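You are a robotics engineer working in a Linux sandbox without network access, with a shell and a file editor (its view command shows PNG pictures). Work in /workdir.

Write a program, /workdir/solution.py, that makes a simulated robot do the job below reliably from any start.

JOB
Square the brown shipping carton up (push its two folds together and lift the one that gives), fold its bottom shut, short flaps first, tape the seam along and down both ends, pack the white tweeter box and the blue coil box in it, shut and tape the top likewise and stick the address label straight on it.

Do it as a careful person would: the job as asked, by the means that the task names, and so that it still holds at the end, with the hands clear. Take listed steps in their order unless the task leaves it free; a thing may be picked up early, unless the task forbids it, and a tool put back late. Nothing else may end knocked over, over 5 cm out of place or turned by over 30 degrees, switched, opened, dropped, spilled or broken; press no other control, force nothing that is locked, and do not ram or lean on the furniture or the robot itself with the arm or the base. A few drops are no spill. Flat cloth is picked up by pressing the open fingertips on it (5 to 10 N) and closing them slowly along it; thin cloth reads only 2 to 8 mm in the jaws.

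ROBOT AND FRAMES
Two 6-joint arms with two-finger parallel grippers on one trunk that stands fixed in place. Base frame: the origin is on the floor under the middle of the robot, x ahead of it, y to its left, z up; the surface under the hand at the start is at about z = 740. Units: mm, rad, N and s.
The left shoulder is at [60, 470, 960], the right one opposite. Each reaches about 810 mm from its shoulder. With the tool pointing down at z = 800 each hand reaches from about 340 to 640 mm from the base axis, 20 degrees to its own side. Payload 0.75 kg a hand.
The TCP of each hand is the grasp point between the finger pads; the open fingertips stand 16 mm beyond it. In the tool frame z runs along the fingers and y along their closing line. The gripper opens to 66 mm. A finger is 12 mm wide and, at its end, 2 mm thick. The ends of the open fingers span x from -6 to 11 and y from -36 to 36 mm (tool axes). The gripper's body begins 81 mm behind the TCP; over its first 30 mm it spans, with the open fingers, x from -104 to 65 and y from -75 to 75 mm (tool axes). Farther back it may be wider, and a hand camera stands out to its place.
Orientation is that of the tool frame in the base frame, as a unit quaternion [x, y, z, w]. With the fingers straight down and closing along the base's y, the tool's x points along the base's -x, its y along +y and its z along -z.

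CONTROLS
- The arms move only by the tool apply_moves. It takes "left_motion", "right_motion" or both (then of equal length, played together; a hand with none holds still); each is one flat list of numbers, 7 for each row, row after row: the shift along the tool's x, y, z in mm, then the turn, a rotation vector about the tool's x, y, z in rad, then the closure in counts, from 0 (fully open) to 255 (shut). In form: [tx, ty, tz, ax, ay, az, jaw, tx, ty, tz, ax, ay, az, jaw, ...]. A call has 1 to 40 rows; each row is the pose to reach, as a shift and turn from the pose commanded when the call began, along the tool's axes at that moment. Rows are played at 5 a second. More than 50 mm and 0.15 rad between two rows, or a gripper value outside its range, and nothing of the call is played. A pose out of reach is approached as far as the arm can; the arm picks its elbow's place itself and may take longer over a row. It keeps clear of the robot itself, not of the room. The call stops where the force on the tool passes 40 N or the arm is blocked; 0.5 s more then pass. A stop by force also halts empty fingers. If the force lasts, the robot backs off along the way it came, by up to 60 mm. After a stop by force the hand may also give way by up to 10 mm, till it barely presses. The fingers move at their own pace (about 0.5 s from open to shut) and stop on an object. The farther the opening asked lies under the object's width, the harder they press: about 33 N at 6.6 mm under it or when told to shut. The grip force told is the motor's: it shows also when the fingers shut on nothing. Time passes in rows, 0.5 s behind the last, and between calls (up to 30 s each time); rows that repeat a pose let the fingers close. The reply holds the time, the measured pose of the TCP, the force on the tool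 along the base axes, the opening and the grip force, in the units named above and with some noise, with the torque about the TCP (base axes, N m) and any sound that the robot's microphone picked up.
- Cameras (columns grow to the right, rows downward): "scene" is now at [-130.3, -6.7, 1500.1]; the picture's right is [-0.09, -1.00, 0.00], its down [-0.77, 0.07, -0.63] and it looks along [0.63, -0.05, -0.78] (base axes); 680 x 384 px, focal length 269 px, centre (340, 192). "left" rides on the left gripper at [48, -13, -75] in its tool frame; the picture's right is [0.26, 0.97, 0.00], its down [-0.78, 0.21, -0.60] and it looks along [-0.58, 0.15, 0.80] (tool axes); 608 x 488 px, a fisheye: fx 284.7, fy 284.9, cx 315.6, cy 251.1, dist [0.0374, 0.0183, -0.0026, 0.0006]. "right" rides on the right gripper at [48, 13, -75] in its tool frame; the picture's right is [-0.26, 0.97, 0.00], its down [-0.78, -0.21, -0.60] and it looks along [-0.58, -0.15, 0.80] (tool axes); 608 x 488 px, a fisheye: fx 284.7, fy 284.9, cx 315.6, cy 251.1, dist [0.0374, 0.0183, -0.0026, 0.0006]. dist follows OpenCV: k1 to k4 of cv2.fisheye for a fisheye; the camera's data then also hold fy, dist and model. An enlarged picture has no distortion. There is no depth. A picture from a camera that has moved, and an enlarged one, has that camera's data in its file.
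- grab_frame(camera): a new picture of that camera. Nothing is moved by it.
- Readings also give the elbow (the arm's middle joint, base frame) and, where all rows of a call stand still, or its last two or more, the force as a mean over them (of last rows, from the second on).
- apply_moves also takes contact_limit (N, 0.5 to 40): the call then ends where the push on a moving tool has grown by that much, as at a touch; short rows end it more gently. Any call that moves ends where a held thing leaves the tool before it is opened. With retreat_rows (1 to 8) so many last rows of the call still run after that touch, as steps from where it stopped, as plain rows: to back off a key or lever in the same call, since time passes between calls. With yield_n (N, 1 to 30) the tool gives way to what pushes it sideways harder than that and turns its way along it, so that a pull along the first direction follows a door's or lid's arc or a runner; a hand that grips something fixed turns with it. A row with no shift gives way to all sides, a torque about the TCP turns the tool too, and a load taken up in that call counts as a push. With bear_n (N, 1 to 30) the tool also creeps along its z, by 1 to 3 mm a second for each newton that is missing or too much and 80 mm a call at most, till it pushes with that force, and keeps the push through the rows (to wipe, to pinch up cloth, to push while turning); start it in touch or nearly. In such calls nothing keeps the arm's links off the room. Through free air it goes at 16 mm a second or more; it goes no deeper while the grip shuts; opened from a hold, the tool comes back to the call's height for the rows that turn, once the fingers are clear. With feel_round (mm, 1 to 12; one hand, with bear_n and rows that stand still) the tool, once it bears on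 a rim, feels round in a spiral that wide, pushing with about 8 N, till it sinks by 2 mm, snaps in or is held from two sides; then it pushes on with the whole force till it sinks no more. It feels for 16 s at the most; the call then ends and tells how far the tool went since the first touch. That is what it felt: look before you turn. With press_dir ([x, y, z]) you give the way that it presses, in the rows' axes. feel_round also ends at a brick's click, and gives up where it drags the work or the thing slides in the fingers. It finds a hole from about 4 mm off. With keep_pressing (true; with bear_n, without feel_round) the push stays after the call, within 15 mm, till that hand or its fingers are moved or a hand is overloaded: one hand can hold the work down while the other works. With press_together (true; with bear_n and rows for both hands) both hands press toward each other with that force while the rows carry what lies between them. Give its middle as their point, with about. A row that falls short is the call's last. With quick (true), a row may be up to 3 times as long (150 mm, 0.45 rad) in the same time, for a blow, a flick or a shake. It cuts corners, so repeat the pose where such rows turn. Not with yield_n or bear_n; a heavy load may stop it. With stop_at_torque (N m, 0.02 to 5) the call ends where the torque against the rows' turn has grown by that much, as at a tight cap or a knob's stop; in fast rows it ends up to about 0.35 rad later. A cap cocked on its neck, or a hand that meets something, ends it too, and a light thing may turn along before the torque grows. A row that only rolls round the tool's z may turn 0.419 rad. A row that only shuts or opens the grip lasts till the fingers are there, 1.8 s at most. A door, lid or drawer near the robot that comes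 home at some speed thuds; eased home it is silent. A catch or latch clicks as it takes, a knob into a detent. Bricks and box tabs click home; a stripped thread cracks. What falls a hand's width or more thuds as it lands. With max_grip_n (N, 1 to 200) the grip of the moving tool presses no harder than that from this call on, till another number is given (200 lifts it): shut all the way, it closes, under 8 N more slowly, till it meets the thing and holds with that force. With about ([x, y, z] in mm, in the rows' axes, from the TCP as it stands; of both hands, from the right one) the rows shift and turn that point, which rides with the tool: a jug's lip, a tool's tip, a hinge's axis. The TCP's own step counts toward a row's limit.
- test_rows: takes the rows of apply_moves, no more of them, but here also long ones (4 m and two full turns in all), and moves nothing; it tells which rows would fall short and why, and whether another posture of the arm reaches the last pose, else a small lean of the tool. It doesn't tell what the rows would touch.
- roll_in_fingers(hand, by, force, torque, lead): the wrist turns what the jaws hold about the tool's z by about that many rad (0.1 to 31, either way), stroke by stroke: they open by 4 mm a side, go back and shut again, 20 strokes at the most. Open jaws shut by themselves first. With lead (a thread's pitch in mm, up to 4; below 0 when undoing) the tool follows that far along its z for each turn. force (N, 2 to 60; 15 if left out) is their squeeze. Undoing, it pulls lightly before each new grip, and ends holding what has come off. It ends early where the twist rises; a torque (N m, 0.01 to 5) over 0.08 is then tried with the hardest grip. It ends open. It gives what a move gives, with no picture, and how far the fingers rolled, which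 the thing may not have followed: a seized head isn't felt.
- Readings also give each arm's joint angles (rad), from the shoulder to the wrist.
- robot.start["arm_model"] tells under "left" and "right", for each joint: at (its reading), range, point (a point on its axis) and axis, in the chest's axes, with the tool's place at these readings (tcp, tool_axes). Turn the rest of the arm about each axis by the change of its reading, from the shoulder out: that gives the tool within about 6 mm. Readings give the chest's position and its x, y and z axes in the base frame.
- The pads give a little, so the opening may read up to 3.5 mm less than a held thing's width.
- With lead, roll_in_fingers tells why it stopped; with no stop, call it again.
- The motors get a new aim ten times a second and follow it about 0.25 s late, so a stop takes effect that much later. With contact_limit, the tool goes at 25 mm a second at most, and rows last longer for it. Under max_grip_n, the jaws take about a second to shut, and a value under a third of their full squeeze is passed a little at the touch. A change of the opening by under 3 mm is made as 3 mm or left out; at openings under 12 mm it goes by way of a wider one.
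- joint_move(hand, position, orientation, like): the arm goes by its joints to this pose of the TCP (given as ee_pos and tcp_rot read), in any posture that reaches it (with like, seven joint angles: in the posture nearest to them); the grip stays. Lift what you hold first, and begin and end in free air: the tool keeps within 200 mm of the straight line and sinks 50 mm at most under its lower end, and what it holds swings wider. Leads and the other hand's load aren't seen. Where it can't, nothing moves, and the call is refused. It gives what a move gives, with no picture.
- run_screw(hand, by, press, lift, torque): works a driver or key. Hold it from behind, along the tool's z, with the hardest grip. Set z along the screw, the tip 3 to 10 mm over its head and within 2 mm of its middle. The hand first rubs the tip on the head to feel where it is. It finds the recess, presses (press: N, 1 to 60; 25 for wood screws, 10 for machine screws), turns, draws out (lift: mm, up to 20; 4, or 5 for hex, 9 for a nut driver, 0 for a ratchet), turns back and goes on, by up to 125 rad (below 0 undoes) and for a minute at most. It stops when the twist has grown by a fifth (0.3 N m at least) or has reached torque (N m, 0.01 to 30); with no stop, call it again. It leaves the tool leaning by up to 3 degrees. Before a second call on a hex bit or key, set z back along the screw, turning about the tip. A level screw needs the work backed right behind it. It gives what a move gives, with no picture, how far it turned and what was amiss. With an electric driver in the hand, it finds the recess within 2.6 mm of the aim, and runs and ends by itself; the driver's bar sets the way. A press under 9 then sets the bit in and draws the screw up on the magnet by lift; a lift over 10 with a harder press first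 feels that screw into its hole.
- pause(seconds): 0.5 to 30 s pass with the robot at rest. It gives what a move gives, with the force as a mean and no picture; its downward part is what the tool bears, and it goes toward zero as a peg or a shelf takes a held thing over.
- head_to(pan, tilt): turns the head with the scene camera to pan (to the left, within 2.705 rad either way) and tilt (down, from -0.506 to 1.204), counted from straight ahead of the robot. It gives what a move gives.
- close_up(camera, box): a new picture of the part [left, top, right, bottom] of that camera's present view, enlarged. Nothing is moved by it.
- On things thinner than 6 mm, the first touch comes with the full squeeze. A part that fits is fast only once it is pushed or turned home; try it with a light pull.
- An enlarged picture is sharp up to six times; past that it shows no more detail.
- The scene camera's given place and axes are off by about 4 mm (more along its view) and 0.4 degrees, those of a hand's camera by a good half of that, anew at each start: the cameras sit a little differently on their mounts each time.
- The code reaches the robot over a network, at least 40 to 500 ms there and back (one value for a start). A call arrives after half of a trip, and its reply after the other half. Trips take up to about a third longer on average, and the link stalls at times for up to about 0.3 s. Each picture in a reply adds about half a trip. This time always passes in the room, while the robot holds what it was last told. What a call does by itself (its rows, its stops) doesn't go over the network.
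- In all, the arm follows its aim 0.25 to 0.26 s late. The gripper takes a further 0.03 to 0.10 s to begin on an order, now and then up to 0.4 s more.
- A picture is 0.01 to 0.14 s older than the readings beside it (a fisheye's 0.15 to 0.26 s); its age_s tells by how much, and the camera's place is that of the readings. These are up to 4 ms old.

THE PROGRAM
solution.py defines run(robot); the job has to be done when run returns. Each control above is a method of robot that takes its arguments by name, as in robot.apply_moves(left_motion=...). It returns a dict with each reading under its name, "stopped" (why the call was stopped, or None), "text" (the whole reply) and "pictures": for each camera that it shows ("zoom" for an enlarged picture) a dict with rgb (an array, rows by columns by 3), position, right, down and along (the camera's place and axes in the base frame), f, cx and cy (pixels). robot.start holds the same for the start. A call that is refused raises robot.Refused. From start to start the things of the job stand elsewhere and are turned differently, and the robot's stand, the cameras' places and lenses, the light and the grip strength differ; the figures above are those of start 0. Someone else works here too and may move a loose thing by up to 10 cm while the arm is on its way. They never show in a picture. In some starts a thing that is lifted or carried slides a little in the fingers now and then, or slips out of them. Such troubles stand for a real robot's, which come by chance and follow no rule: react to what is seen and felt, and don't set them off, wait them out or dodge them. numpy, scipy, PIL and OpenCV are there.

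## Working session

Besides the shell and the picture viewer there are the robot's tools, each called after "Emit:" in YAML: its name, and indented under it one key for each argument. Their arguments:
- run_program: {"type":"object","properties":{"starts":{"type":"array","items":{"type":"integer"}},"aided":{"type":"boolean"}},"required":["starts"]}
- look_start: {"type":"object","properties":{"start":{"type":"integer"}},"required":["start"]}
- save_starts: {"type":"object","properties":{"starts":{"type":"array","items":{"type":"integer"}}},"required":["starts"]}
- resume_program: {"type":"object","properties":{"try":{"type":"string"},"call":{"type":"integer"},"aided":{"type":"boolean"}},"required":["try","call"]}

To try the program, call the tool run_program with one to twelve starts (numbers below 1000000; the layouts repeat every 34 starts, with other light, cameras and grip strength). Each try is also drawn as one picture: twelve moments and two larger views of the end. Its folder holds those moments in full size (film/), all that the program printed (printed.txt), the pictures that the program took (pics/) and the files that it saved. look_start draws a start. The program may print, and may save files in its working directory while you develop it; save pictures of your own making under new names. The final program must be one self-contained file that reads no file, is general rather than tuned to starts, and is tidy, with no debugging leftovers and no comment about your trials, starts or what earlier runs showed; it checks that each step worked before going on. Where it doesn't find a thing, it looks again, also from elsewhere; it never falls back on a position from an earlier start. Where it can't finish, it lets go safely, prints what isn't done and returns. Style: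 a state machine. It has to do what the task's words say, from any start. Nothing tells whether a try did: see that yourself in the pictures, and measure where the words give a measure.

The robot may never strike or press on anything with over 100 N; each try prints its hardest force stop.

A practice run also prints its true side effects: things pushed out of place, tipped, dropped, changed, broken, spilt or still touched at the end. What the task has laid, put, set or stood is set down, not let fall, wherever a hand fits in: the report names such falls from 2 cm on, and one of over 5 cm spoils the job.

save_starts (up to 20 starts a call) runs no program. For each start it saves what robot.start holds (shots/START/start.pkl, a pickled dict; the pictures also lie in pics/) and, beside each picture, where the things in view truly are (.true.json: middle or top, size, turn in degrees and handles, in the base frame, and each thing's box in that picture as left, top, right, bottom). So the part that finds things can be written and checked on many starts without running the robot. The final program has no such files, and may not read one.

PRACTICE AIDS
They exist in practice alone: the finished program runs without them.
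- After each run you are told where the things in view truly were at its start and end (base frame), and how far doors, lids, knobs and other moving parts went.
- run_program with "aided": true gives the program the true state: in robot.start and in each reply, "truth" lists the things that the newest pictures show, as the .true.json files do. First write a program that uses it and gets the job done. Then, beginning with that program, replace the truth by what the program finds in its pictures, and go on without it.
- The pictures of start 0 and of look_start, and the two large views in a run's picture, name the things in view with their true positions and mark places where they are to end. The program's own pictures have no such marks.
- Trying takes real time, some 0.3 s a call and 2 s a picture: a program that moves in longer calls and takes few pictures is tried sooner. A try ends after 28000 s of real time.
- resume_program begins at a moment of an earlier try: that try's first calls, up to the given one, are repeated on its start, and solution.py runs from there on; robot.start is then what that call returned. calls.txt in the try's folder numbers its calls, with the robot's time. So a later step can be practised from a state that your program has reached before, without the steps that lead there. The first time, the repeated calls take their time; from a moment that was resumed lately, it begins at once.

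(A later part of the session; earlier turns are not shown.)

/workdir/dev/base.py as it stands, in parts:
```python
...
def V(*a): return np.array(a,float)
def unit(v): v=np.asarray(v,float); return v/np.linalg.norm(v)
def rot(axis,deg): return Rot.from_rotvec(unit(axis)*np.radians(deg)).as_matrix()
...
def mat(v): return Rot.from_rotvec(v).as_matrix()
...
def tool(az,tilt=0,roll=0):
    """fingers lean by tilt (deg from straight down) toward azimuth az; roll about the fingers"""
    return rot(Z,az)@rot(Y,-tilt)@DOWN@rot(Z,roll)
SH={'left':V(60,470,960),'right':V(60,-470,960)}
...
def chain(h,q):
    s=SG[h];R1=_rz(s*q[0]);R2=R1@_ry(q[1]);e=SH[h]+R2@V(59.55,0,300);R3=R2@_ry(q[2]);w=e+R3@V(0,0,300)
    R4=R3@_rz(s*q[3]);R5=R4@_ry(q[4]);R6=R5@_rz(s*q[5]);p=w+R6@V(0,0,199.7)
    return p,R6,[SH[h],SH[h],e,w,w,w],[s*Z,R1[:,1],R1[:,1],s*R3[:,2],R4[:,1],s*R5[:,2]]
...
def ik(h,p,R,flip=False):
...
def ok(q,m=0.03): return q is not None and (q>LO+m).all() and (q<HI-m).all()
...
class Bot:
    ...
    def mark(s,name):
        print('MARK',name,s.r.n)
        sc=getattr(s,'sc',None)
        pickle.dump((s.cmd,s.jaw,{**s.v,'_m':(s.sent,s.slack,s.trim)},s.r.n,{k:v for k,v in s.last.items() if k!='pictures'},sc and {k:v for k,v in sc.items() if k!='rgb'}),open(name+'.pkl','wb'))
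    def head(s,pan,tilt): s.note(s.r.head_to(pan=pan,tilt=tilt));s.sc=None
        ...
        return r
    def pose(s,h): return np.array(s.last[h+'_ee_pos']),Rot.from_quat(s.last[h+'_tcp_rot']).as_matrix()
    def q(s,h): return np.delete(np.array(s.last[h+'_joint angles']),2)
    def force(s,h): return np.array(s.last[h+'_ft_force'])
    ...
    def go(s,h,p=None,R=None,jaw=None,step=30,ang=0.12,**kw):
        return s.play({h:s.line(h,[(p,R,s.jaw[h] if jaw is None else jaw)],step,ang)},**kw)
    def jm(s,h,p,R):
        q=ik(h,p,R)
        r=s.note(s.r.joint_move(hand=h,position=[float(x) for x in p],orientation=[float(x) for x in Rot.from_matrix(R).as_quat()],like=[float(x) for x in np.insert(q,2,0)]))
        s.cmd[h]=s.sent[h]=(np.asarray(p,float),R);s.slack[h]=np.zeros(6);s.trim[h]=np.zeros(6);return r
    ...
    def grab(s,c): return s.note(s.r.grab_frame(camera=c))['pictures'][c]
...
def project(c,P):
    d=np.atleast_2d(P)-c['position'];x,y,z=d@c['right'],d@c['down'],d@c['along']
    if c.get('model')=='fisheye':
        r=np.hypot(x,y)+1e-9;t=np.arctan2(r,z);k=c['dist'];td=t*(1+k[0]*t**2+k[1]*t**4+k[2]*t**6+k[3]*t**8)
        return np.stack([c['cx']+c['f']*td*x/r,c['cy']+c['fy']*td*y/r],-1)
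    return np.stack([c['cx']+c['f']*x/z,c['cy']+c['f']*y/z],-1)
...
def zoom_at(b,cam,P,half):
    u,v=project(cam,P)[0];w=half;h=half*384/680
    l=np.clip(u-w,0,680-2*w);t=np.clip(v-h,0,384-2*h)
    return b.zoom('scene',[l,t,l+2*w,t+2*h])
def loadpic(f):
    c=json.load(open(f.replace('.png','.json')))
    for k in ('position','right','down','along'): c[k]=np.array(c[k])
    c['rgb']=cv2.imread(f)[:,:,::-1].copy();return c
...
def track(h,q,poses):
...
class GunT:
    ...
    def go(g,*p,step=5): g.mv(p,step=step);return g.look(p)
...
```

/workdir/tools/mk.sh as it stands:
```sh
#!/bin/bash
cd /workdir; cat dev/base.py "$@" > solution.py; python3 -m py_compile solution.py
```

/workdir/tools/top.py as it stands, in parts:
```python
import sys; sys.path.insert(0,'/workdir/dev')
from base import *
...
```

View /workdir/scratch/m.png

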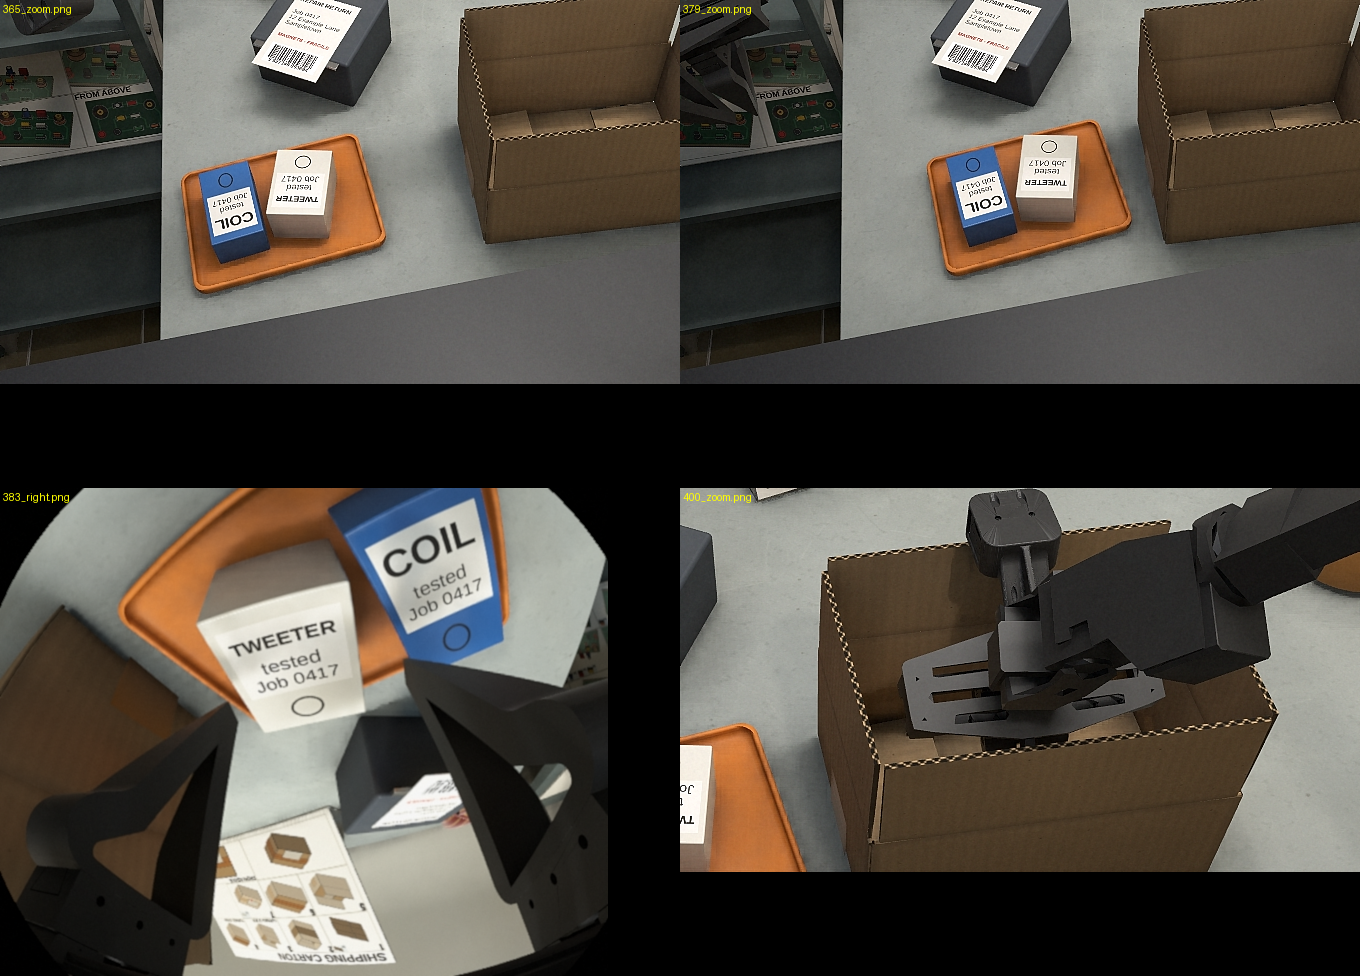

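```bash
cd /workdir
cat > scratch/t.py <<'EOF'
import sys;sys.path.insert(0,'dev')
from base import *
import itertools
def corners(t):
    s=np.array(t['size'])/2;return np.array(t['centre'])+np.array(list(itertools.product(*[(-a,a) for a in s])))@rot(Z,t['yaw']).T
for st in (0,27):
  for cam in ('scene','left'):
    c=loadpic(f'shots/{st}/pics/000_{cam}.png');T=json.load(open(f'shots/{st}/pics/000_{cam}.true.json'))
    T=T['things'] if isinstance(T,dict) else T
    for t in T:
        if t['name'] in ('white tweeter box','blue coil box','orange parts tray','address label'):
            uv=project(c,corners(t));print(st,cam,t['name'][:6],t['box'],np.r_[uv.min(0),uv.max(0)])
print(json.load(open('shots/27/pics/000_left.json')))
EOF
python3 scratch/t.py
```

```text
0 scene white  [340, 197, 358, 224] [339.3 198.5 357.5 225.7]
0 scene blue c [313, 198, 330, 227] [312.4 199.3 329.3 228.4]
0 scene addres [315, 160, 327, 180] [305.9 161.  331.  185.7]
0 scene orange [306, 197, 365, 235] [305.4 197.7 365.  236.9]
0 left white  [212, 153, 287, 251] [209.3 150.6 285.7 249.1]
0 left blue c [302, 174, 372, 268] [299.2 170.  371.3 266. ]
0 left addres [260, 300, 352, 368] [258.2 298.  349.3 364.3]
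0 left orange [204, 121, 397, 271] [200.5 115.5 398.5 270. ]
27 scene white  [338, 190, 357, 218] [336.9 190.1 355.3 218.4]
27 scene blue c [311, 190, 327, 220] [309.5 190.8 326.5 220.5]
27 scene addres [334, 141, 365, 170] [332.7 141.7 370.3 171.2]
27 scene orange [303, 189, 364, 228] [301.5 189.5 363.  228.6]
27 left white  [277, 51, 362, 146] [277.7  59.7 356.8 152.7]
27 left blue c [364, 65, 456, 166] [366.8  74.  442.7 169.6]
27 left addres [211, 206, 331, 303] [212.8 211.9 331.9 307. ]
27 left orange [258, 18, 474, 182] [258.8  25.8 458.4 186.6]
{'position': [305.3, 8.8, 1054.8], 'right': [-0.2566, 0.9664, 0.0151], 'down': [0.7803, 0.198, 0.5932], 'along': [0.5703, 0.1639, -0.805], 'f': 284.7, 'cx': 315.6, 'cy': 251.1, 'fy': 284.9, 'dist': [0.0374, 0.0183, -0.0026, 0.0006], 'model': 'fisheye', 'age_s': 0.231}
```

```bash
cd /workdir; cat > dev/e43.py <<'EOF'
def run(robot):
    b=Bot(robot);L,R='left','right';rng=np.random.default_rng(2);D=[]
    b.jm(L,V(330,300,1050),tool(-20,10));b.jm(R,V(350,-700,1100),tool(-30,10))
    for pan,tilt in ((-0.35,0.85),(0,0.95),(-0.6,0.8)):
        b.head(pan,tilt);c=b.grab('scene');D.append(('scene',None,None,c))
        D.append(('zoom',None,None,zoom_at(b,c,V(400,-250,750),170)))
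    T=dict(b.truth)
    for h in (L,R):
        n=0
        while n<22:
            p=V(rng.uniform(280,430),rng.uniform(-200,50) if h==L else rng.uniform(-450,-30),rng.uniform(900,1020))
            Rr=tool(rng.uniform(-110,-30) if h==L else rng.uniform(-20,110),rng.uniform(0,50),rng.choice([0,90,180,-90]))
            q=ik(h,p,Rr)
            if not ok(q,0.15) or abs(q[4])<0.3 or np.hypot(*(chain(h,q)[2][3]-SH[h])[:2])<230: continue
            look=Rr@V(-.58,0,.8);tg=unit(V(370,-100 if h==L else -250,740)-(p+Rr@V(48,0,-75)))
            if look@tg<0.8: continue
            try: b.jm(h,p+Z*40,Rr)
            except robot.Refused: continue
            b.go(h,p+rng.uniform(-15,15,3),step=20);b.r.pause(seconds=0.5)
            c=b.grab(h);D.append((h,b.q(h),b.slack[h].copy(),c));n+=1
        b.jm(h,*((V(330,300,1050),tool(-20,10)) if h==L else (V(350,-700,1100),tool(-30,10))))
    pickle.dump((T,D),open('D.pkl','wb'))
EOF
tools/mk.sh dev/e43.py
```

```text
(no output)
```

Emit:
run_program:
  starts: [27,22,3]
  aided: true

```text
start 27: the program crashed; ended at 14 s after 15 calls; force stops 0; side effects: none; picture: runs/066_start27/film.png
truly, at the start (base frame, mm): brown shipping carton middle [383.0, -249.0, 742.0], turned -73.0 degrees; white tweeter box middle [339.0, 22.0, 769.0], turned 93.0 degrees; brown shipping carton inside top [340.0, -262.0, 818.0], turned -73.0 degrees; blue coil box middle [330.0, 111.0, 765.0], turned 97.0 degrees; address label middle [507.0, 14.0, 815.0], turned -123.0 degrees; orange parts tray middle [335.0, 66.0, 746.0], turned 95.0 degrees; label feeder middle [529.0, -1.0, 777.0], turned -123.0 degrees; brown shipping carton back wall middle [427.0, -392.0, 751.0], turned to 178.0 degrees (shut 90.0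, open 0.0); brown shipping carton back top flap middle [512.0, -365.0, 751.0], turned to 0.0 degrees (shut 90.0, open 0.0); brown shipping carton back bottom flap middle [343.0, -418.0, 751.0], turned to 0.0 degrees (shut 90.0, open 0.0); brown shipping carton left top flap middle [453.0, -190.0, 748.0], turned to 0.0 degrees (shut 90.0, open 0.0); brown shipping carton left wall middle [372.0, -215.0, 748.0], turned to 2.0 degrees (shut 90.0, open 0.0); brown shipping carton front top flap middle [467.0, -222.0, 742.0], turned to 0.0 degrees (shut 90.0, open 0.0); brown shipping carton front bottom flap middle [298.0, -275.0, 742.0], turned to 0.0 degrees (shut 90.0, open 0.0); red tape gun middle [460.0, -595.0, 769.0], turned 10.0 degrees; brown shipping carton left bottom flap middle [291.0, -241.0, 748.0], turned to 0.0 degrees (shut 90.0, open 0.0)
truly, at the end (base frame, mm): brown shipping carton middle [383.0, -249.0, 742.0], turned -73.0 degrees; white tweeter box middle [339.0, 22.0, 769.0], turned 93.0 degrees; brown shipping carton inside top [340.0, -262.0, 818.0], turned -73.0 degrees; blue coil box middle [330.0, 111.0, 765.0], turned 97.0 degrees; address label middle [507.0, 14.0, 815.0], turned -123.0 degrees; brown shipping carton left wall middle [372.0, -215.0, 748.0], turned to 2.0 degrees (shut 90.0, open 0.0); brown shipping carton left bottom flap middle [291.0, -241.0, 748.0], turned to 0.0 degrees (shut 90.0, open 0.0); orange parts tray middle [335.0, 66.0, 746.0], turned 95.0 degrees; brown shipping carton left top flap middle [453.0, -190.0, 748.0], turned to 0.0 degrees (shut 90.0, open 0.0); brown shipping carton front bottom flap middle [298.0, -275.0, 742.0], turned to 0.0 degrees (shut 90.0, open 0.0); brown shipping carton front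 top flap middle [467.0, -222.0, 742.0], turned to 0.0 degrees (shut 90.0, open 0.0); label feeder middle [529.0, -1.0, 777.0], turned -123.0 degrees; red tape gun middle [460.0, -595.0, 769.0], turned 10.0 degrees; brown shipping carton back wall middle [427.0, -392.0, 751.0], turned to 178.0 degrees (shut 90.0, open 0.0); brown shipping carton back bottom flap middle [343.0, -418.0, 751.0], turned to 0.0 degrees (shut 90.0, open 0.0); brown shipping carton back top flap middle [512.0, -365.0, 751.0], turned to 0.0 degrees (shut 90.0, open 0.0)
truly, parts that move: brown shipping carton back wall turns from 90 (shut) to 0 (open) degrees: 178 at the start, 178 to 178 on the way, 178 at the end; brown shipping carton back top flap turns from 90 (shut) to 0 (open) degrees: 0 at the start, 0 to 0 on the way, 0 at the end; brown shipping carton back bottom flap turns from 90 (shut) to 0 (open) degrees: 0 at the start, 0 to 0 on the way, 0 at the end; brown shipping carton left top flap turns from 90 (shut) to 0 (open) degrees: 0 at the start, 0 to 0 on the way, 0 at the end; brown shipping carton left wall turns from 90 (shut) to 0 (open) degrees: 2 at the start, 2 to 2 on the way, 2 at the end; brown shipping carton front top flap turns from 90 (shut) to 0 (open) degrees: 0 at the start, 0 to 0 on the way, 0 at the end; brown shipping carton front bottom flap turns from 90 (shut) to 0 (open) degrees: 0 at the start, 0 to 0 on the way, 0 at the end; brown shipping carton left bottom flap turns from 90 (shut) to 0 (open) degrees: 0 at the start, 0 to 0 on the way, 0 at the end
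Traceback (most recent call last):
  File "solution.py", line 289, in run
    try: b.jm(h,p+Z*40,Rr)
         ~~~~^^^^^^^^^^^^^
  File "solution.py", line 126, in jm
    r=s.note(s.r.joint_move(hand=h,position=[float(x) for x in p],orientation=[float(x) for x in Rot.from_matrix(R).as_quat()],like=[float(x) for x in np.insert(q,2,0)]))
                                                                                                                                                       ~~~~~~~~~^^^^^^^
IndexError: index 2 is out of bounds for axis 0 with size 1

start 22: the program crashed; ended at 18 s after 15 calls; force stops 0; side effects: none; picture: runs/066_start22/film.png
truly, at the start (base frame, mm): brown shipping carton middle [430.0, -237.0, 742.0], turned -70.0 degrees; white tweeter box middle [385.0, 66.0, 769.0], turned -178.0 degrees; brown shipping carton inside top [388.0, -252.0, 818.0], turned -70.0 degrees; blue coil box middle [296.0, 59.0, 765.0], turned -174.0 degrees; address label middle [510.0, 32.0, 815.0], turned -93.0 degrees; orange parts tray middle [340.0, 62.0, 746.0], turned -176.0 degrees; brown shipping carton back wall middle [480.0, -378.0, 751.0], turned to 178.0 degrees (shut 90.0, open 0.0); brown shipping carton back bottom flap middle [396.0, -408.0, 751.0], turned to 0.0 degrees (shut 90.0, open 0.0); label feeder middle [536.0, 31.0, 777.0], turned -93.0 degrees; brown shipping carton back top flap middle [564.0, -348.0, 751.0], turned to 0.0 degrees (shut 90.0, open 0.0); brown shipping carton front bottom flap middle [346.0, -267.0, 742.0], turned to 0.0 degrees (shut 90.0, open 0.0); brown shipping carton left wall middle [418.0, -204.0, 748.0], turned to 2.0 degrees (shut 90.0, open 0.0); brown shipping carton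 left bottom flap middle [338.0, -232.0, 748.0], turned to 0.0 degrees (shut 90.0, open 0.0); brown shipping carton front top flap middle [513.0, -207.0, 742.0], turned to 0.0 degrees (shut 90.0, open 0.0); brown shipping carton left top flap middle [498.0, -175.0, 748.0], turned to 0.0 degrees (shut 90.0, open 0.0); carton leaflet middle [783.0, -283.0, 873.0], turned -87.0 degrees
truly, at the end (base frame, mm): brown shipping carton middle [430.0, -237.0, 742.0], turned -70.0 degrees; white tweeter box middle [385.0, 66.0, 769.0], turned -178.0 degrees; brown shipping carton inside top [388.0, -252.0, 818.0], turned -70.0 degrees; blue coil box middle [296.0, 59.0, 765.0], turned -174.0 degrees; address label middle [510.0, 32.0, 815.0], turned -93.0 degrees; brown shipping carton left bottom flap middle [338.0, -232.0, 748.0], turned to 0.0 degrees (shut 90.0, open 0.0); brown shipping carton left wall middle [418.0, -204.0, 748.0], turned to 2.0 degrees (shut 90.0, open 0.0); orange parts tray middle [340.0, 62.0, 746.0], turned -176.0 degrees; brown shipping carton front bottom flap middle [346.0, -267.0, 742.0], turned to 0.0 degrees (shut 90.0, open 0.0); brown shipping carton left top flap middle [498.0, -175.0, 748.0], turned to 0.0 degrees (shut 90.0, open 0.0); label feeder middle [536.0, 31.0, 777.0], turned -93.0 degrees; brown shipping carton front top flap middle [513.0, -207.0, 742.0], turned to 0.0 degrees (shut 90.0, open 0.0); red tape gun middle [415.0, -660.0, 769.0], turned 3.0 degrees; brown shipping carton back bottom flap middle [396.0, -408.0, 751.0], turned to 0.0 degrees (shut 90.0, open 0.0); brown shipping carton back wall middle [480.0, -378.0, 751.0], turned to 178.0 degrees (shut 90.0, open 0.0); brown shipping carton back top flap middle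 [564.0, -348.0, 751.0], turned to 0.0 degrees (shut 90.0, open 0.0)
truly, parts that move: brown shipping carton back wall turns from 90 (shut) to 0 (open) degrees: 178 at the start, 178 to 178 on the way, 178 at the end; brown shipping carton back bottom flap turns from 90 (shut) to 0 (open) degrees: 0 at the start, 0 to 0 on the way, 0 at the end; brown shipping carton back top flap turns from 90 (shut) to 0 (open) degrees: 0 at the start, 0 to 0 on the way, 0 at the end; brown shipping carton front bottom flap turns from 90 (shut) to 0 (open) degrees: 0 at the start, 0 to 0 on the way, 0 at the end; brown shipping carton left wall turns from 90 (shut) to 0 (open) degrees: 2 at the start, 2 to 2 on the way, 2 at the end; brown shipping carton left bottom flap turns from 90 (shut) to 0 (open) degrees: 0 at the start, 0 to 0 on the way, 0 at the end; brown shipping carton front top flap turns from 90 (shut) to 0 (open) degrees: 0 at the start, 0 to 0 on the way, 0 at the end; brown shipping carton left top flap turns from 90 (shut) to 0 (open) degrees: 0 at the start, 0 to 0 on the way, 0 at the end
Traceback (most recent call last):
  File "solution.py", line 289, in run
    try: b.jm(h,p+Z*40,Rr)
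         ~~~~^^^^^^^^^^^^^
  File "solution.py", line 126, in jm
    r=s.note(s.r.joint_move(hand=h,position=[float(x) for x in p],orientation=[float(x) for x in Rot.from_matrix(R).as_quat()],like=[float(x) for x in np.insert(q,2,0)]))
                                                                                                                                                       ~~~~~~~~~^^^^^^^
IndexError: index 2 is out of bounds for axis 0 with size 1

start 3: the program crashed; ended at 14 s after 15 calls; force stops 0; side effects: none; picture: runs/066_start3/film.png
truly, at the start (base frame, mm): brown shipping carton middle [409.0, -287.0, 742.0], turned -69.0 degrees; white tweeter box middle [334.0, 41.0, 769.0], turned -103.0 degrees; brown shipping carton inside top [367.0, -303.0, 818.0], turned -69.0 degrees; blue coil box middle [317.0, -48.0, 765.0], turned -99.0 degrees; address label middle [473.0, 86.0, 815.0], turned -89.0 degrees; brown shipping carton back bottom flap middle [381.0, -459.0, 751.0], turned to 0.0 degrees (shut 90.0, open 0.0); brown shipping carton back wall middle [464.0, -427.0, 751.0], turned to 178.0 degrees (shut 90.0, open 0.0); brown shipping carton front bottom flap middle [326.0, -319.0, 742.0], turned to 0.0 degrees (shut 90.0, open 0.0); brown shipping carton left bottom flap middle [317.0, -285.0, 748.0], turned to 0.0 degrees (shut 90.0, open 0.0); orange parts tray middle [326.0, -3.0, 746.0], turned -101.0 degrees; brown shipping carton left wall middle [396.0, -254.0, 748.0], turned to 2.0 degrees (shut 90.0, open 0.0); brown shipping carton back top flap middle [546.0, -394.0, 751.0], turned to 0.0 degrees (shut 90.0, open 0.0); red tape gun middle [399.0, -646.0, 769.0], turned 6.0 degrees; brown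 shipping carton front top flap middle [492.0, -255.0, 742.0], turned to 0.0 degrees (shut 90.0, open 0.0); label feeder middle [499.0, 86.0, 777.0], turned -89.0 degrees; brown shipping carton left top flap middle [475.0, -223.0, 748.0], turned to 0.0 degrees (shut 90.0, open 0.0)
truly, at the end (base frame, mm): brown shipping carton middle [409.0, -287.0, 742.0], turned -69.0 degrees; white tweeter box middle [334.0, 41.0, 769.0], turned -103.0 degrees; brown shipping carton inside top [367.0, -303.0, 818.0], turned -69.0 degrees; blue coil box middle [317.0, -48.0, 765.0], turned -99.0 degrees; address label middle [473.0, 86.0, 815.0], turned -89.0 degrees; orange parts tray middle [326.0, -3.0, 746.0], turned -101.0 degrees; brown shipping carton left wall middle [396.0, -254.0, 748.0], turned to 2.0 degrees (shut 90.0, open 0.0); brown shipping carton left bottom flap middle [317.0, -285.0, 748.0], turned to 0.0 degrees (shut 90.0, open 0.0); brown shipping carton left top flap middle [475.0, -223.0, 748.0], turned to 0.0 degrees (shut 90.0, open 0.0); brown shipping carton front bottom flap middle [326.0, -319.0, 742.0], turned to 0.0 degrees (shut 90.0, open 0.0); label feeder middle [499.0, 86.0, 777.0], turned -89.0 degrees; brown shipping carton front top flap middle [492.0, -255.0, 742.0], turned to 0.0 degrees (shut 90.0, open 0.0); red tape gun middle [399.0, -646.0, 769.0], turned 6.0 degrees; brown shipping carton right bottom flap middle [398.0, -490.0, 744.0], turned to -0.0 degrees (shut 90.0, open 0.0); brown shipping carton back bottom flap middle [381.0, -459.0, 751.0], turned to 0.0 degrees (shut 90.0, open 0.0); brown shipping carton back wall middle [464.0, -427.0, 751.0], turned to 178.0 degrees (shut 90.0, open 0.0)
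truly, parts that move: brown shipping carton back bottom flap turns from 90 (shut) to 0 (open) degrees: 0 at the start, 0 to 0 on the way, 0 at the end; brown shipping carton back wall turns from 90 (shut) to 0 (open) degrees: 178 at the start, 178 to 178 on the way, 178 at the end; brown shipping carton front bottom flap turns from 90 (shut) to 0 (open) degrees: 0 at the start, 0 to 0 on the way, 0 at the end; brown shipping carton left bottom flap turns from 90 (shut) to 0 (open) degrees: 0 at the start, 0 to 0 on the way, 0 at the end; brown shipping carton left wall turns from 90 (shut) to 0 (open) degrees: 2 at the start, 2 to 2 on the way, 2 at the end; brown shipping carton back top flap turns from 90 (shut) to 0 (open) degrees: 0 at the start, 0 to 0 on the way, 0 at the end; brown shipping carton front top flap turns from 90 (shut) to 0 (open) degrees: 0 at the start, 0 to 0 on the way, 0 at the end; brown shipping carton left top flap turns from 90 (shut) to 0 (open) degrees: 0 at the start, 0 to 0 on the way, 0 at the end
Traceback (most recent call last):
  File "solution.py", line 289, in run
    try: b.jm(h,p+Z*40,Rr)
         ~~~~^^^^^^^^^^^^^
  File "solution.py", line 126, in jm
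    r=s.note(s.r.joint_move(hand=h,position=[float(x) for x in p],orientation=[float(x) for x in Rot.from_matrix(R).as_quat()],like=[float(x) for x in np.insert(q,2,0)]))
                                                                                                                                                       ~~~~~~~~~^^^^^^^
IndexError: index 2 is out of bounds for axis 0 with size 1
```

```bash
cd /workdir; cat > tools/mock.py <<'EOF'
"""kinematic dry run of solution.py: python3 tools/mock.py START"""
import sys,pickle,runpy,json,os,glob;sys.path.insert(0,'/workdir/dev')
from base import *
class Mock:
    class Refused(Exception): pass
    def __init__(s,n):
        s.start=pickle.load(open(f'/workdir/shots/{n}/start.pkl','rb'));s.st=dict(s.start);s.n=0
        T={}
        for f in glob.glob(f'/workdir/shots/{n}/pics/*.true.json'):
            d=json.load(open(f))
            for t in (d['things'] if isinstance(d,dict) else d): T[t['name']]=t
        s.st['truth']=s.start['truth']=list(T.values());s.st['stopped']=None
    def pose(s,h): return np.array(s.st[h+'_ee_pos']),Rot.from_quat(s.st[h+'_tcp_rot']).as_matrix()
    def put(s,h,p,R,q=None):
        if q is None: q=track(h,np.delete(s.st[h+'_joint angles'],2),[(p,R)])[0]
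        s.st[h+'_ee_pos']=list(p);s.st[h+'_tcp_rot']=list(Rot.from_matrix(R).as_quat());s.st[h+'_joint angles']=list(np.insert(q,2,0))
    def out(s): s.n+=1;return dict(s.st)
    def apply_moves(s,**k):
        for h in SH:
            if h+'_motion' in k:
                r=np.array(k[h+'_motion']).reshape(-1,7);p,R=s.pose(h)
                for x in r: s.put(h,p+R@x[:3],R@mat(x[3:6]))
        return s.out()
    def joint_move(s,hand,position,orientation,like=None): s.put(hand,np.array(position),Rot.from_quat(orientation).as_matrix(),np.delete(like,2));return s.out()
    def pause(s,**k): return s.out()
    head_to=grab_frame=pause
    def close_up(s,**k): r=s.out();r['pictures']={'zoom':r['pictures']['scene']};return r
m=Mock(int(sys.argv[1]));os.chdir('/workdir/scratch');runpy.run_path('/workdir/solution.py')['run'](m);print('mock ok, calls',m.n)
EOF
sed -i 's/if not ok(q,0.15) or/if not ok(q,0.15) or not ok(ik(h,p+Z*45,Rr),0.1) or q[2]<0.6 or/' dev/e43.py; tools/mk.sh dev/e43.py; python3 tools/mock.py 27
```

```text
mock ok, calls 189
```

Emit:
run_program:
  starts: [27,22,3]
  aided: true

```text
start 27: the program ran to its end; ended at 238 s after 189 calls; force stops 0; side effects: none; picture: runs/067_start27/film.png
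truly, at the start (base frame, mm): brown shipping carton middle [383.0, -249.0, 742.0], turned -73.0 degrees; white tweeter box middle [339.0, 22.0, 769.0], turned 93.0 degrees; brown shipping carton inside top [340.0, -262.0, 818.0], turned -73.0 degrees; blue coil box middle [330.0, 111.0, 765.0], turned 97.0 degrees; address label middle [507.0, 14.0, 815.0], turned -123.0 degrees; orange parts tray middle [335.0, 66.0, 746.0], turned 95.0 degrees; label feeder middle [529.0, -1.0, 777.0], turned -123.0 degrees; brown shipping carton back wall middle [427.0, -392.0, 751.0], turned to 178.0 degrees (shut 90.0, open 0.0); brown shipping carton back top flap middle [512.0, -365.0, 751.0], turned to 0.0 degrees (shut 90.0, open 0.0); brown shipping carton back bottom flap middle [343.0, -418.0, 751.0], turned to 0.0 degrees (shut 90.0, open 0.0); brown shipping carton left top flap middle [453.0, -190.0, 748.0], turned to 0.0 degrees (shut 90.0, open 0.0); brown shipping carton left wall middle [372.0, -215.0, 748.0], turned to 2.0 degrees (shut 90.0, open 0.0); brown shipping carton front top flap middle [467.0, -222.0, 742.0], turned to 0.0 degrees (shut 90.0, open 0.0); brown shipping carton front bottom flap middle [298.0, -275.0, 742.0], turned to 0.0 degrees (shut 90.0, open 0.0); red tape gun middle [460.0, -595.0, 769.0], turned 10.0 degrees; brown shipping carton left bottom flap middle [291.0, -241.0, 748.0], turned to 0.0 degrees (shut 90.0, open 0.0)
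truly, at the end (base frame, mm): brown shipping carton middle [383.0, -249.0, 742.0], turned -73.0 degrees; white tweeter box middle [339.0, 22.0, 769.0], turned 93.0 degrees; brown shipping carton inside top [340.0, -262.0, 818.0], turned -73.0 degrees; blue coil box middle [330.0, 111.0, 765.0], turned 97.0 degrees; address label middle [507.0, 14.0, 815.0], turned -123.0 degrees; red tape gun middle [460.0, -595.0, 769.0], turned 10.0 degrees; orange parts tray middle [335.0, 66.0, 746.0], turned 95.0 degrees; brown shipping carton right bottom flap middle [357.0, -451.0, 744.0], turned to -0.0 degrees (shut 90.0, open 0.0); brown shipping carton back bottom flap middle [343.0, -418.0, 751.0], turned to 0.0 degrees (shut 90.0, open 0.0); brown shipping carton right wall middle [438.0, -425.0, 744.0], turned to 2.0 degrees (shut 90.0, open 0.0)
truly, parts that move: brown shipping carton back wall turns from 90 (shut) to 0 (open) degrees: 178 at the start, 178 to 178 on the way, 178 at the end; brown shipping carton back top flap turns from 90 (shut) to 0 (open) degrees: 0 at the start, 0 to 0 on the way, 0 at the end; brown shipping carton back bottom flap turns from 90 (shut) to 0 (open) degrees: 0 at the start, 0 to 0 on the way, 0 at the end; brown shipping carton left top flap turns from 90 (shut) to 0 (open) degrees: 0 at the start, 0 to 0 on the way, 0 at the end; brown shipping carton left wall turns from 90 (shut) to 0 (open) degrees: 2 at the start, 2 to 2 on the way, 2 at the end; brown shipping carton front top flap turns from 90 (shut) to 0 (open) degrees: 0 at the start, 0 to 0 on the way, 0 at the end; brown shipping carton front bottom flap turns from 90 (shut) to 0 (open) degrees: 0 at the start, 0 to 0 on the way, 0 at the end; brown shipping carton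 left bottom flap turns from 90 (shut) to 0 (open) degrees: 0 at the start, 0 to 0 on the way, 0 at the end

start 22: the program ran to its end; ended at 284 s after 189 calls; force stops 0; side effects: none; picture: runs/067_start22/film.png
truly, at the start (base frame, mm): brown shipping carton middle [430.0, -237.0, 742.0], turned -70.0 degrees; white tweeter box middle [385.0, 66.0, 769.0], turned -178.0 degrees; brown shipping carton inside top [388.0, -252.0, 818.0], turned -70.0 degrees; blue coil box middle [296.0, 59.0, 765.0], turned -174.0 degrees; address label middle [510.0, 32.0, 815.0], turned -93.0 degrees; orange parts tray middle [340.0, 62.0, 746.0], turned -176.0 degrees; brown shipping carton back wall middle [480.0, -378.0, 751.0], turned to 178.0 degrees (shut 90.0, open 0.0); brown shipping carton back bottom flap middle [396.0, -408.0, 751.0], turned to 0.0 degrees (shut 90.0, open 0.0); label feeder middle [536.0, 31.0, 777.0], turned -93.0 degrees; brown shipping carton back top flap middle [564.0, -348.0, 751.0], turned to 0.0 degrees (shut 90.0, open 0.0); brown shipping carton front bottom flap middle [346.0, -267.0, 742.0], turned to 0.0 degrees (shut 90.0, open 0.0); brown shipping carton left wall middle [418.0, -204.0, 748.0], turned to 2.0 degrees (shut 90.0, open 0.0); brown shipping carton left bottom flap middle [338.0, -232.0, 748.0], turned to 0.0 degrees (shut 90.0, open 0.0); brown shipping carton front top flap middle [513.0, -207.0, 742.0], turned to 0.0 degrees (shut 90.0, open 0.0); brown shipping carton left top flap middle [498.0, -175.0, 748.0], turned to 0.0 degrees (shut 90.0, open 0.0); carton leaflet middle [783.0, -283.0, 873.0], turned -87.0 degrees
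truly, at the end (base frame, mm): brown shipping carton middle [430.0, -237.0, 742.0], turned -70.0 degrees; white tweeter box middle [385.0, 66.0, 769.0], turned -178.0 degrees; brown shipping carton inside top [388.0, -252.0, 818.0], turned -70.0 degrees; blue coil box middle [296.0, 59.0, 765.0], turned -174.0 degrees; address label middle [510.0, 32.0, 815.0], turned -93.0 degrees; red tape gun middle [415.0, -660.0, 769.0], turned 3.0 degrees; orange parts tray middle [340.0, 62.0, 746.0], turned -176.0 degrees; brown shipping carton right bottom flap middle [412.0, -440.0, 744.0], turned to -0.0 degrees (shut 90.0, open 0.0); label feeder middle [536.0, 31.0, 777.0], turned -93.0 degrees; brown shipping carton back bottom flap middle [396.0, -408.0, 751.0], turned to 0.0 degrees (shut 90.0, open 0.0)
truly, parts that move: brown shipping carton back wall turns from 90 (shut) to 0 (open) degrees: 178 at the start, 178 to 178 on the way, 178 at the end; brown shipping carton back bottom flap turns from 90 (shut) to 0 (open) degrees: 0 at the start, 0 to 0 on the way, 0 at the end; brown shipping carton back top flap turns from 90 (shut) to 0 (open) degrees: 0 at the start, 0 to 0 on the way, 0 at the end; brown shipping carton front bottom flap turns from 90 (shut) to 0 (open) degrees: 0 at the start, 0 to 0 on the way, 0 at the end; brown shipping carton left wall turns from 90 (shut) to 0 (open) degrees: 2 at the start, 2 to 2 on the way, 2 at the end; brown shipping carton left bottom flap turns from 90 (shut) to 0 (open) degrees: 0 at the start, 0 to 0 on the way, 0 at the end; brown shipping carton front top flap turns from 90 (shut) to 0 (open) degrees: 0 at the start, 0 to 0 on the way, 0 at the end; brown shipping carton left top flap turns from 90 (shut)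 to 0 (open) degrees: 0 at the start, 0 to 0 on the way, 0 at the end

start 3: the program ran to its end; ended at 245 s after 189 calls; force stops 0; side effects: none; picture: runs/067_start3/film.png
truly, at the start (base frame, mm): brown shipping carton middle [409.0, -287.0, 742.0], turned -69.0 degrees; white tweeter box middle [334.0, 41.0, 769.0], turned -103.0 degrees; brown shipping carton inside top [367.0, -303.0, 818.0], turned -69.0 degrees; blue coil box middle [317.0, -48.0, 765.0], turned -99.0 degrees; address label middle [473.0, 86.0, 815.0], turned -89.0 degrees; brown shipping carton back bottom flap middle [381.0, -459.0, 751.0], turned to 0.0 degrees (shut 90.0, open 0.0); brown shipping carton back wall middle [464.0, -427.0, 751.0], turned to 178.0 degrees (shut 90.0, open 0.0); brown shipping carton front bottom flap middle [326.0, -319.0, 742.0], turned to 0.0 degrees (shut 90.0, open 0.0); brown shipping carton left bottom flap middle [317.0, -285.0, 748.0], turned to 0.0 degrees (shut 90.0, open 0.0); orange parts tray middle [326.0, -3.0, 746.0], turned -101.0 degrees; brown shipping carton left wall middle [396.0, -254.0, 748.0], turned to 2.0 degrees (shut 90.0, open 0.0); brown shipping carton back top flap middle [546.0, -394.0, 751.0], turned to 0.0 degrees (shut 90.0, open 0.0); red tape gun middle [399.0, -646.0, 769.0], turned 6.0 degrees; brown shipping carton front top flap middle [492.0, -255.0, 742.0], turned to 0.0 degrees (shut 90.0, open 0.0); label feeder middle [499.0, 86.0, 777.0], turned -89.0 degrees; brown shipping carton left top flap middle [475.0, -223.0, 748.0], turned to 0.0 degrees (shut 90.0, open 0.0)
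truly, at the end (base frame, mm): brown shipping carton middle [409.0, -287.0, 742.0], turned -69.0 degrees; white tweeter box middle [334.0, 41.0, 769.0], turned -103.0 degrees; brown shipping carton inside top [367.0, -303.0, 818.0], turned -69.0 degrees; blue coil box middle [317.0, -48.0, 765.0], turned -99.0 degrees; address label middle [473.0, 86.0, 815.0], turned -89.0 degrees; red tape gun middle [399.0, -646.0, 769.0], turned 6.0 degrees; label feeder middle [499.0, 86.0, 777.0], turned -89.0 degrees; brown shipping carton right bottom flap middle [398.0, -490.0, 744.0], turned to -0.0 degrees (shut 90.0, open 0.0); brown shipping carton back bottom flap middle [381.0, -459.0, 751.0], turned to 0.0 degrees (shut 90.0, open 0.0); orange parts tray middle [326.0, -3.0, 746.0], turned -101.0 degrees; brown shipping carton back wall middle [464.0, -427.0, 751.0], turned to 178.0 degrees (shut 90.0, open 0.0)
truly, parts that move: brown shipping carton back bottom flap turns from 90 (shut) to 0 (open) degrees: 0 at the start, 0 to 0 on the way, 0 at the end; brown shipping carton back wall turns from 90 (shut) to 0 (open) degrees: 178 at the start, 178 to 178 on the way, 178 at the end; brown shipping carton front bottom flap turns from 90 (shut) to 0 (open) degrees: 0 at the start, 0 to 0 on the way, 0 at the end; brown shipping carton left bottom flap turns from 90 (shut) to 0 (open) degrees: 0 at the start, 0 to 0 on the way, 0 at the end; brown shipping carton left wall turns from 90 (shut) to 0 (open) degrees: 2 at the start, 2 to 2 on the way, 2 at the end; brown shipping carton back top flap turns from 90 (shut) to 0 (open) degrees: 0 at the start, 0 to 0 on the way, 0 at the end; brown shipping carton front top flap turns from 90 (shut) to 0 (open) degrees: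 0 at the start, 0 to 0 on the way, 0 at the end; brown shipping carton left top flap turns from 90 (shut) to 0 (open) degrees: 0 at the start, 0 to 0 on the way, 0 at the end
```

```bash
cd /workdir; cat > scratch/col.py <<'EOF'
import sys;sys.path.insert(0,'dev')
from base import *
import glob
def truth(s):
    T={}
    for f in sorted(glob.glob('shots/%d/pics/*.true.json'%s)):
        d=json.load(open(f))
        for t in (d['things'] if isinstance(d,dict) else d): T.setdefault(t['name'],t)
    return T
def samp(c,P):
    uv=project(c,P).round().astype(int);m=(uv[:,0]>=0)&(uv[:,0]<c['rgb'].shape[1])&(uv[:,1]>=0)&(uv[:,1]<c['rgb'].shape[0])
    return np.median(c['rgb'][uv[m,1],uv[m,0]],0) if m.sum()>3 else V(0,0,0)
G=np.array([(a,b,0) for a in (-1,-.5,0,.5,1) for b in (-1,-.5,0,.5,1)])
for s in range(0,34,2):
    T=truth(s)
    if 'brown shipping carton' not in T or 'orange parts tray' not in T: continue
    out=[]
    for cam in ('scene','left'):
        c=loadpic(f'shots/{s}/pics/000_{cam}.png');C=T['brown shipping carton'];t=T['orange parts tray']
        car=samp(c,np.array(C['centre'])+G*40);tr=samp(c,np.array(t['centre'])+(G*V(6,50,0))@rot(Z,t['yaw']).T)
        tab=samp(c,np.array(t['centre'])+V(100,-130,-6)+G*10)
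        f=lambda x:'%3d (%5.2f %5.2f)'%(x[1],np.log((x[0]+3)/(x[2]+3)),np.log((x[1]+3)/np.sqrt((x[0]+3)*(x[2]+3))))
        out.append('tab '+f(tab)+' car '+f(car)+' tray '+f(tr))
    print('%2d'%s,' | '.join(out))
EOF
python3 scratch/col.py
```

```text
 0 tab 147 ( 0.45  0.12) car 142 ( 0.57  0.09) tray  93 ( 1.12  0.07) | tab  26 (-0.07  0.04) car 190 ( 0.38  0.08) tray 128 ( 0.86  0.04)
 4 tab 153 (-0.01  0.03) car 105 ( 0.52  0.07) tray  79 ( 1.03  0.04) | tab  49 ( 0.14  0.01) car 156 ( 0.53  0.07) tray 131 ( 0.77 -0.03)
 6 tab 172 ( 0.10  0.01) car 144 ( 0.60  0.05) tray  96 ( 1.08 -0.00) | tab  42 ( 0.11  0.01) car 172 ( 0.50  0.05) tray 116 ( 0.87  0.01)
10 tab 164 ( 0.05  0.01) car 130 ( 0.58  0.06) tray 103 ( 1.12  0.06) | tab 142 ( 0.29  0.06) car 148 ( 0.55  0.05) tray  94 ( 0.84 -0.02)
14 tab 156 ( 0.05  0.01) car 129 ( 0.57  0.05) tray 100 ( 0.55 -0.15) | tab 182 ( 0.02  0.01) car 155 ( 0.51  0.05) tray  96 ( 0.88 -0.02)
16 tab 176 ( 0.00  0.03) car 151 ( 0.51  0.06) tray 103 ( 1.02  0.06) | tab 204 ( 0.05  0.02) car 176 ( 0.54  0.06) tray 122 ( 0.89  0.00)
18 tab 157 ( 0.10  0.04) car 129 ( 0.62  0.07) tray  72 ( 1.10  0.01) | tab  32 ( 0.20  0.02) car 165 ( 0.49  0.08) tray 110 ( 0.96  0.03)
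20 tab 165 (-0.04  0.02) car 142 ( 0.48  0.07) tray 195 ( 0.08 -0.01) | tab  42 ( 0.09 -0.02) car 235 ( 0.35  0.09) tray 188 ( 0.62  0.01)
22 tab 201 (-0.04  0.03) car 156 ( 0.46  0.06) tray 136 ( 0.21 -0.21) | tab 210 (-0.01  0.01) car 167 ( 0.45  0.05) tray 128 ( 0.91 -0.01)
26 tab 184 ( 0.05  0.02) car 155 ( 0.55  0.06) tray 118 ( 0.96 -0.03) | tab  32 (-0.03 -0.01) car 176 ( 0.52  0.05) tray 117 ( 0.90 -0.01)
28 tab 174 ( 0.05  0.04) car 144 ( 0.57  0.09) tray  86 ( 1.10  0.03) | tab 182 ( 0.01  0.02) car 156 ( 0.50  0.05) tray  95 ( 0.94 -0.03)
30 tab 177 ( 0.03 -0.00) car 156 ( 0.52  0.04) tray 243 ( 0.06 -0.01) | tab  34 ( 0.11  0.03) car 159 ( 0.47  0.04) tray 143 ( 0.59 -0.05)
32 tab 198 (-0.04  0.02) car 169 ( 0.46  0.06) tray 133 ( 0.11 -0.41) | tab  37 ( 0.07 -0.01) car 190 ( 0.42  0.05) tray 121 ( 0.90 -0.00)
```

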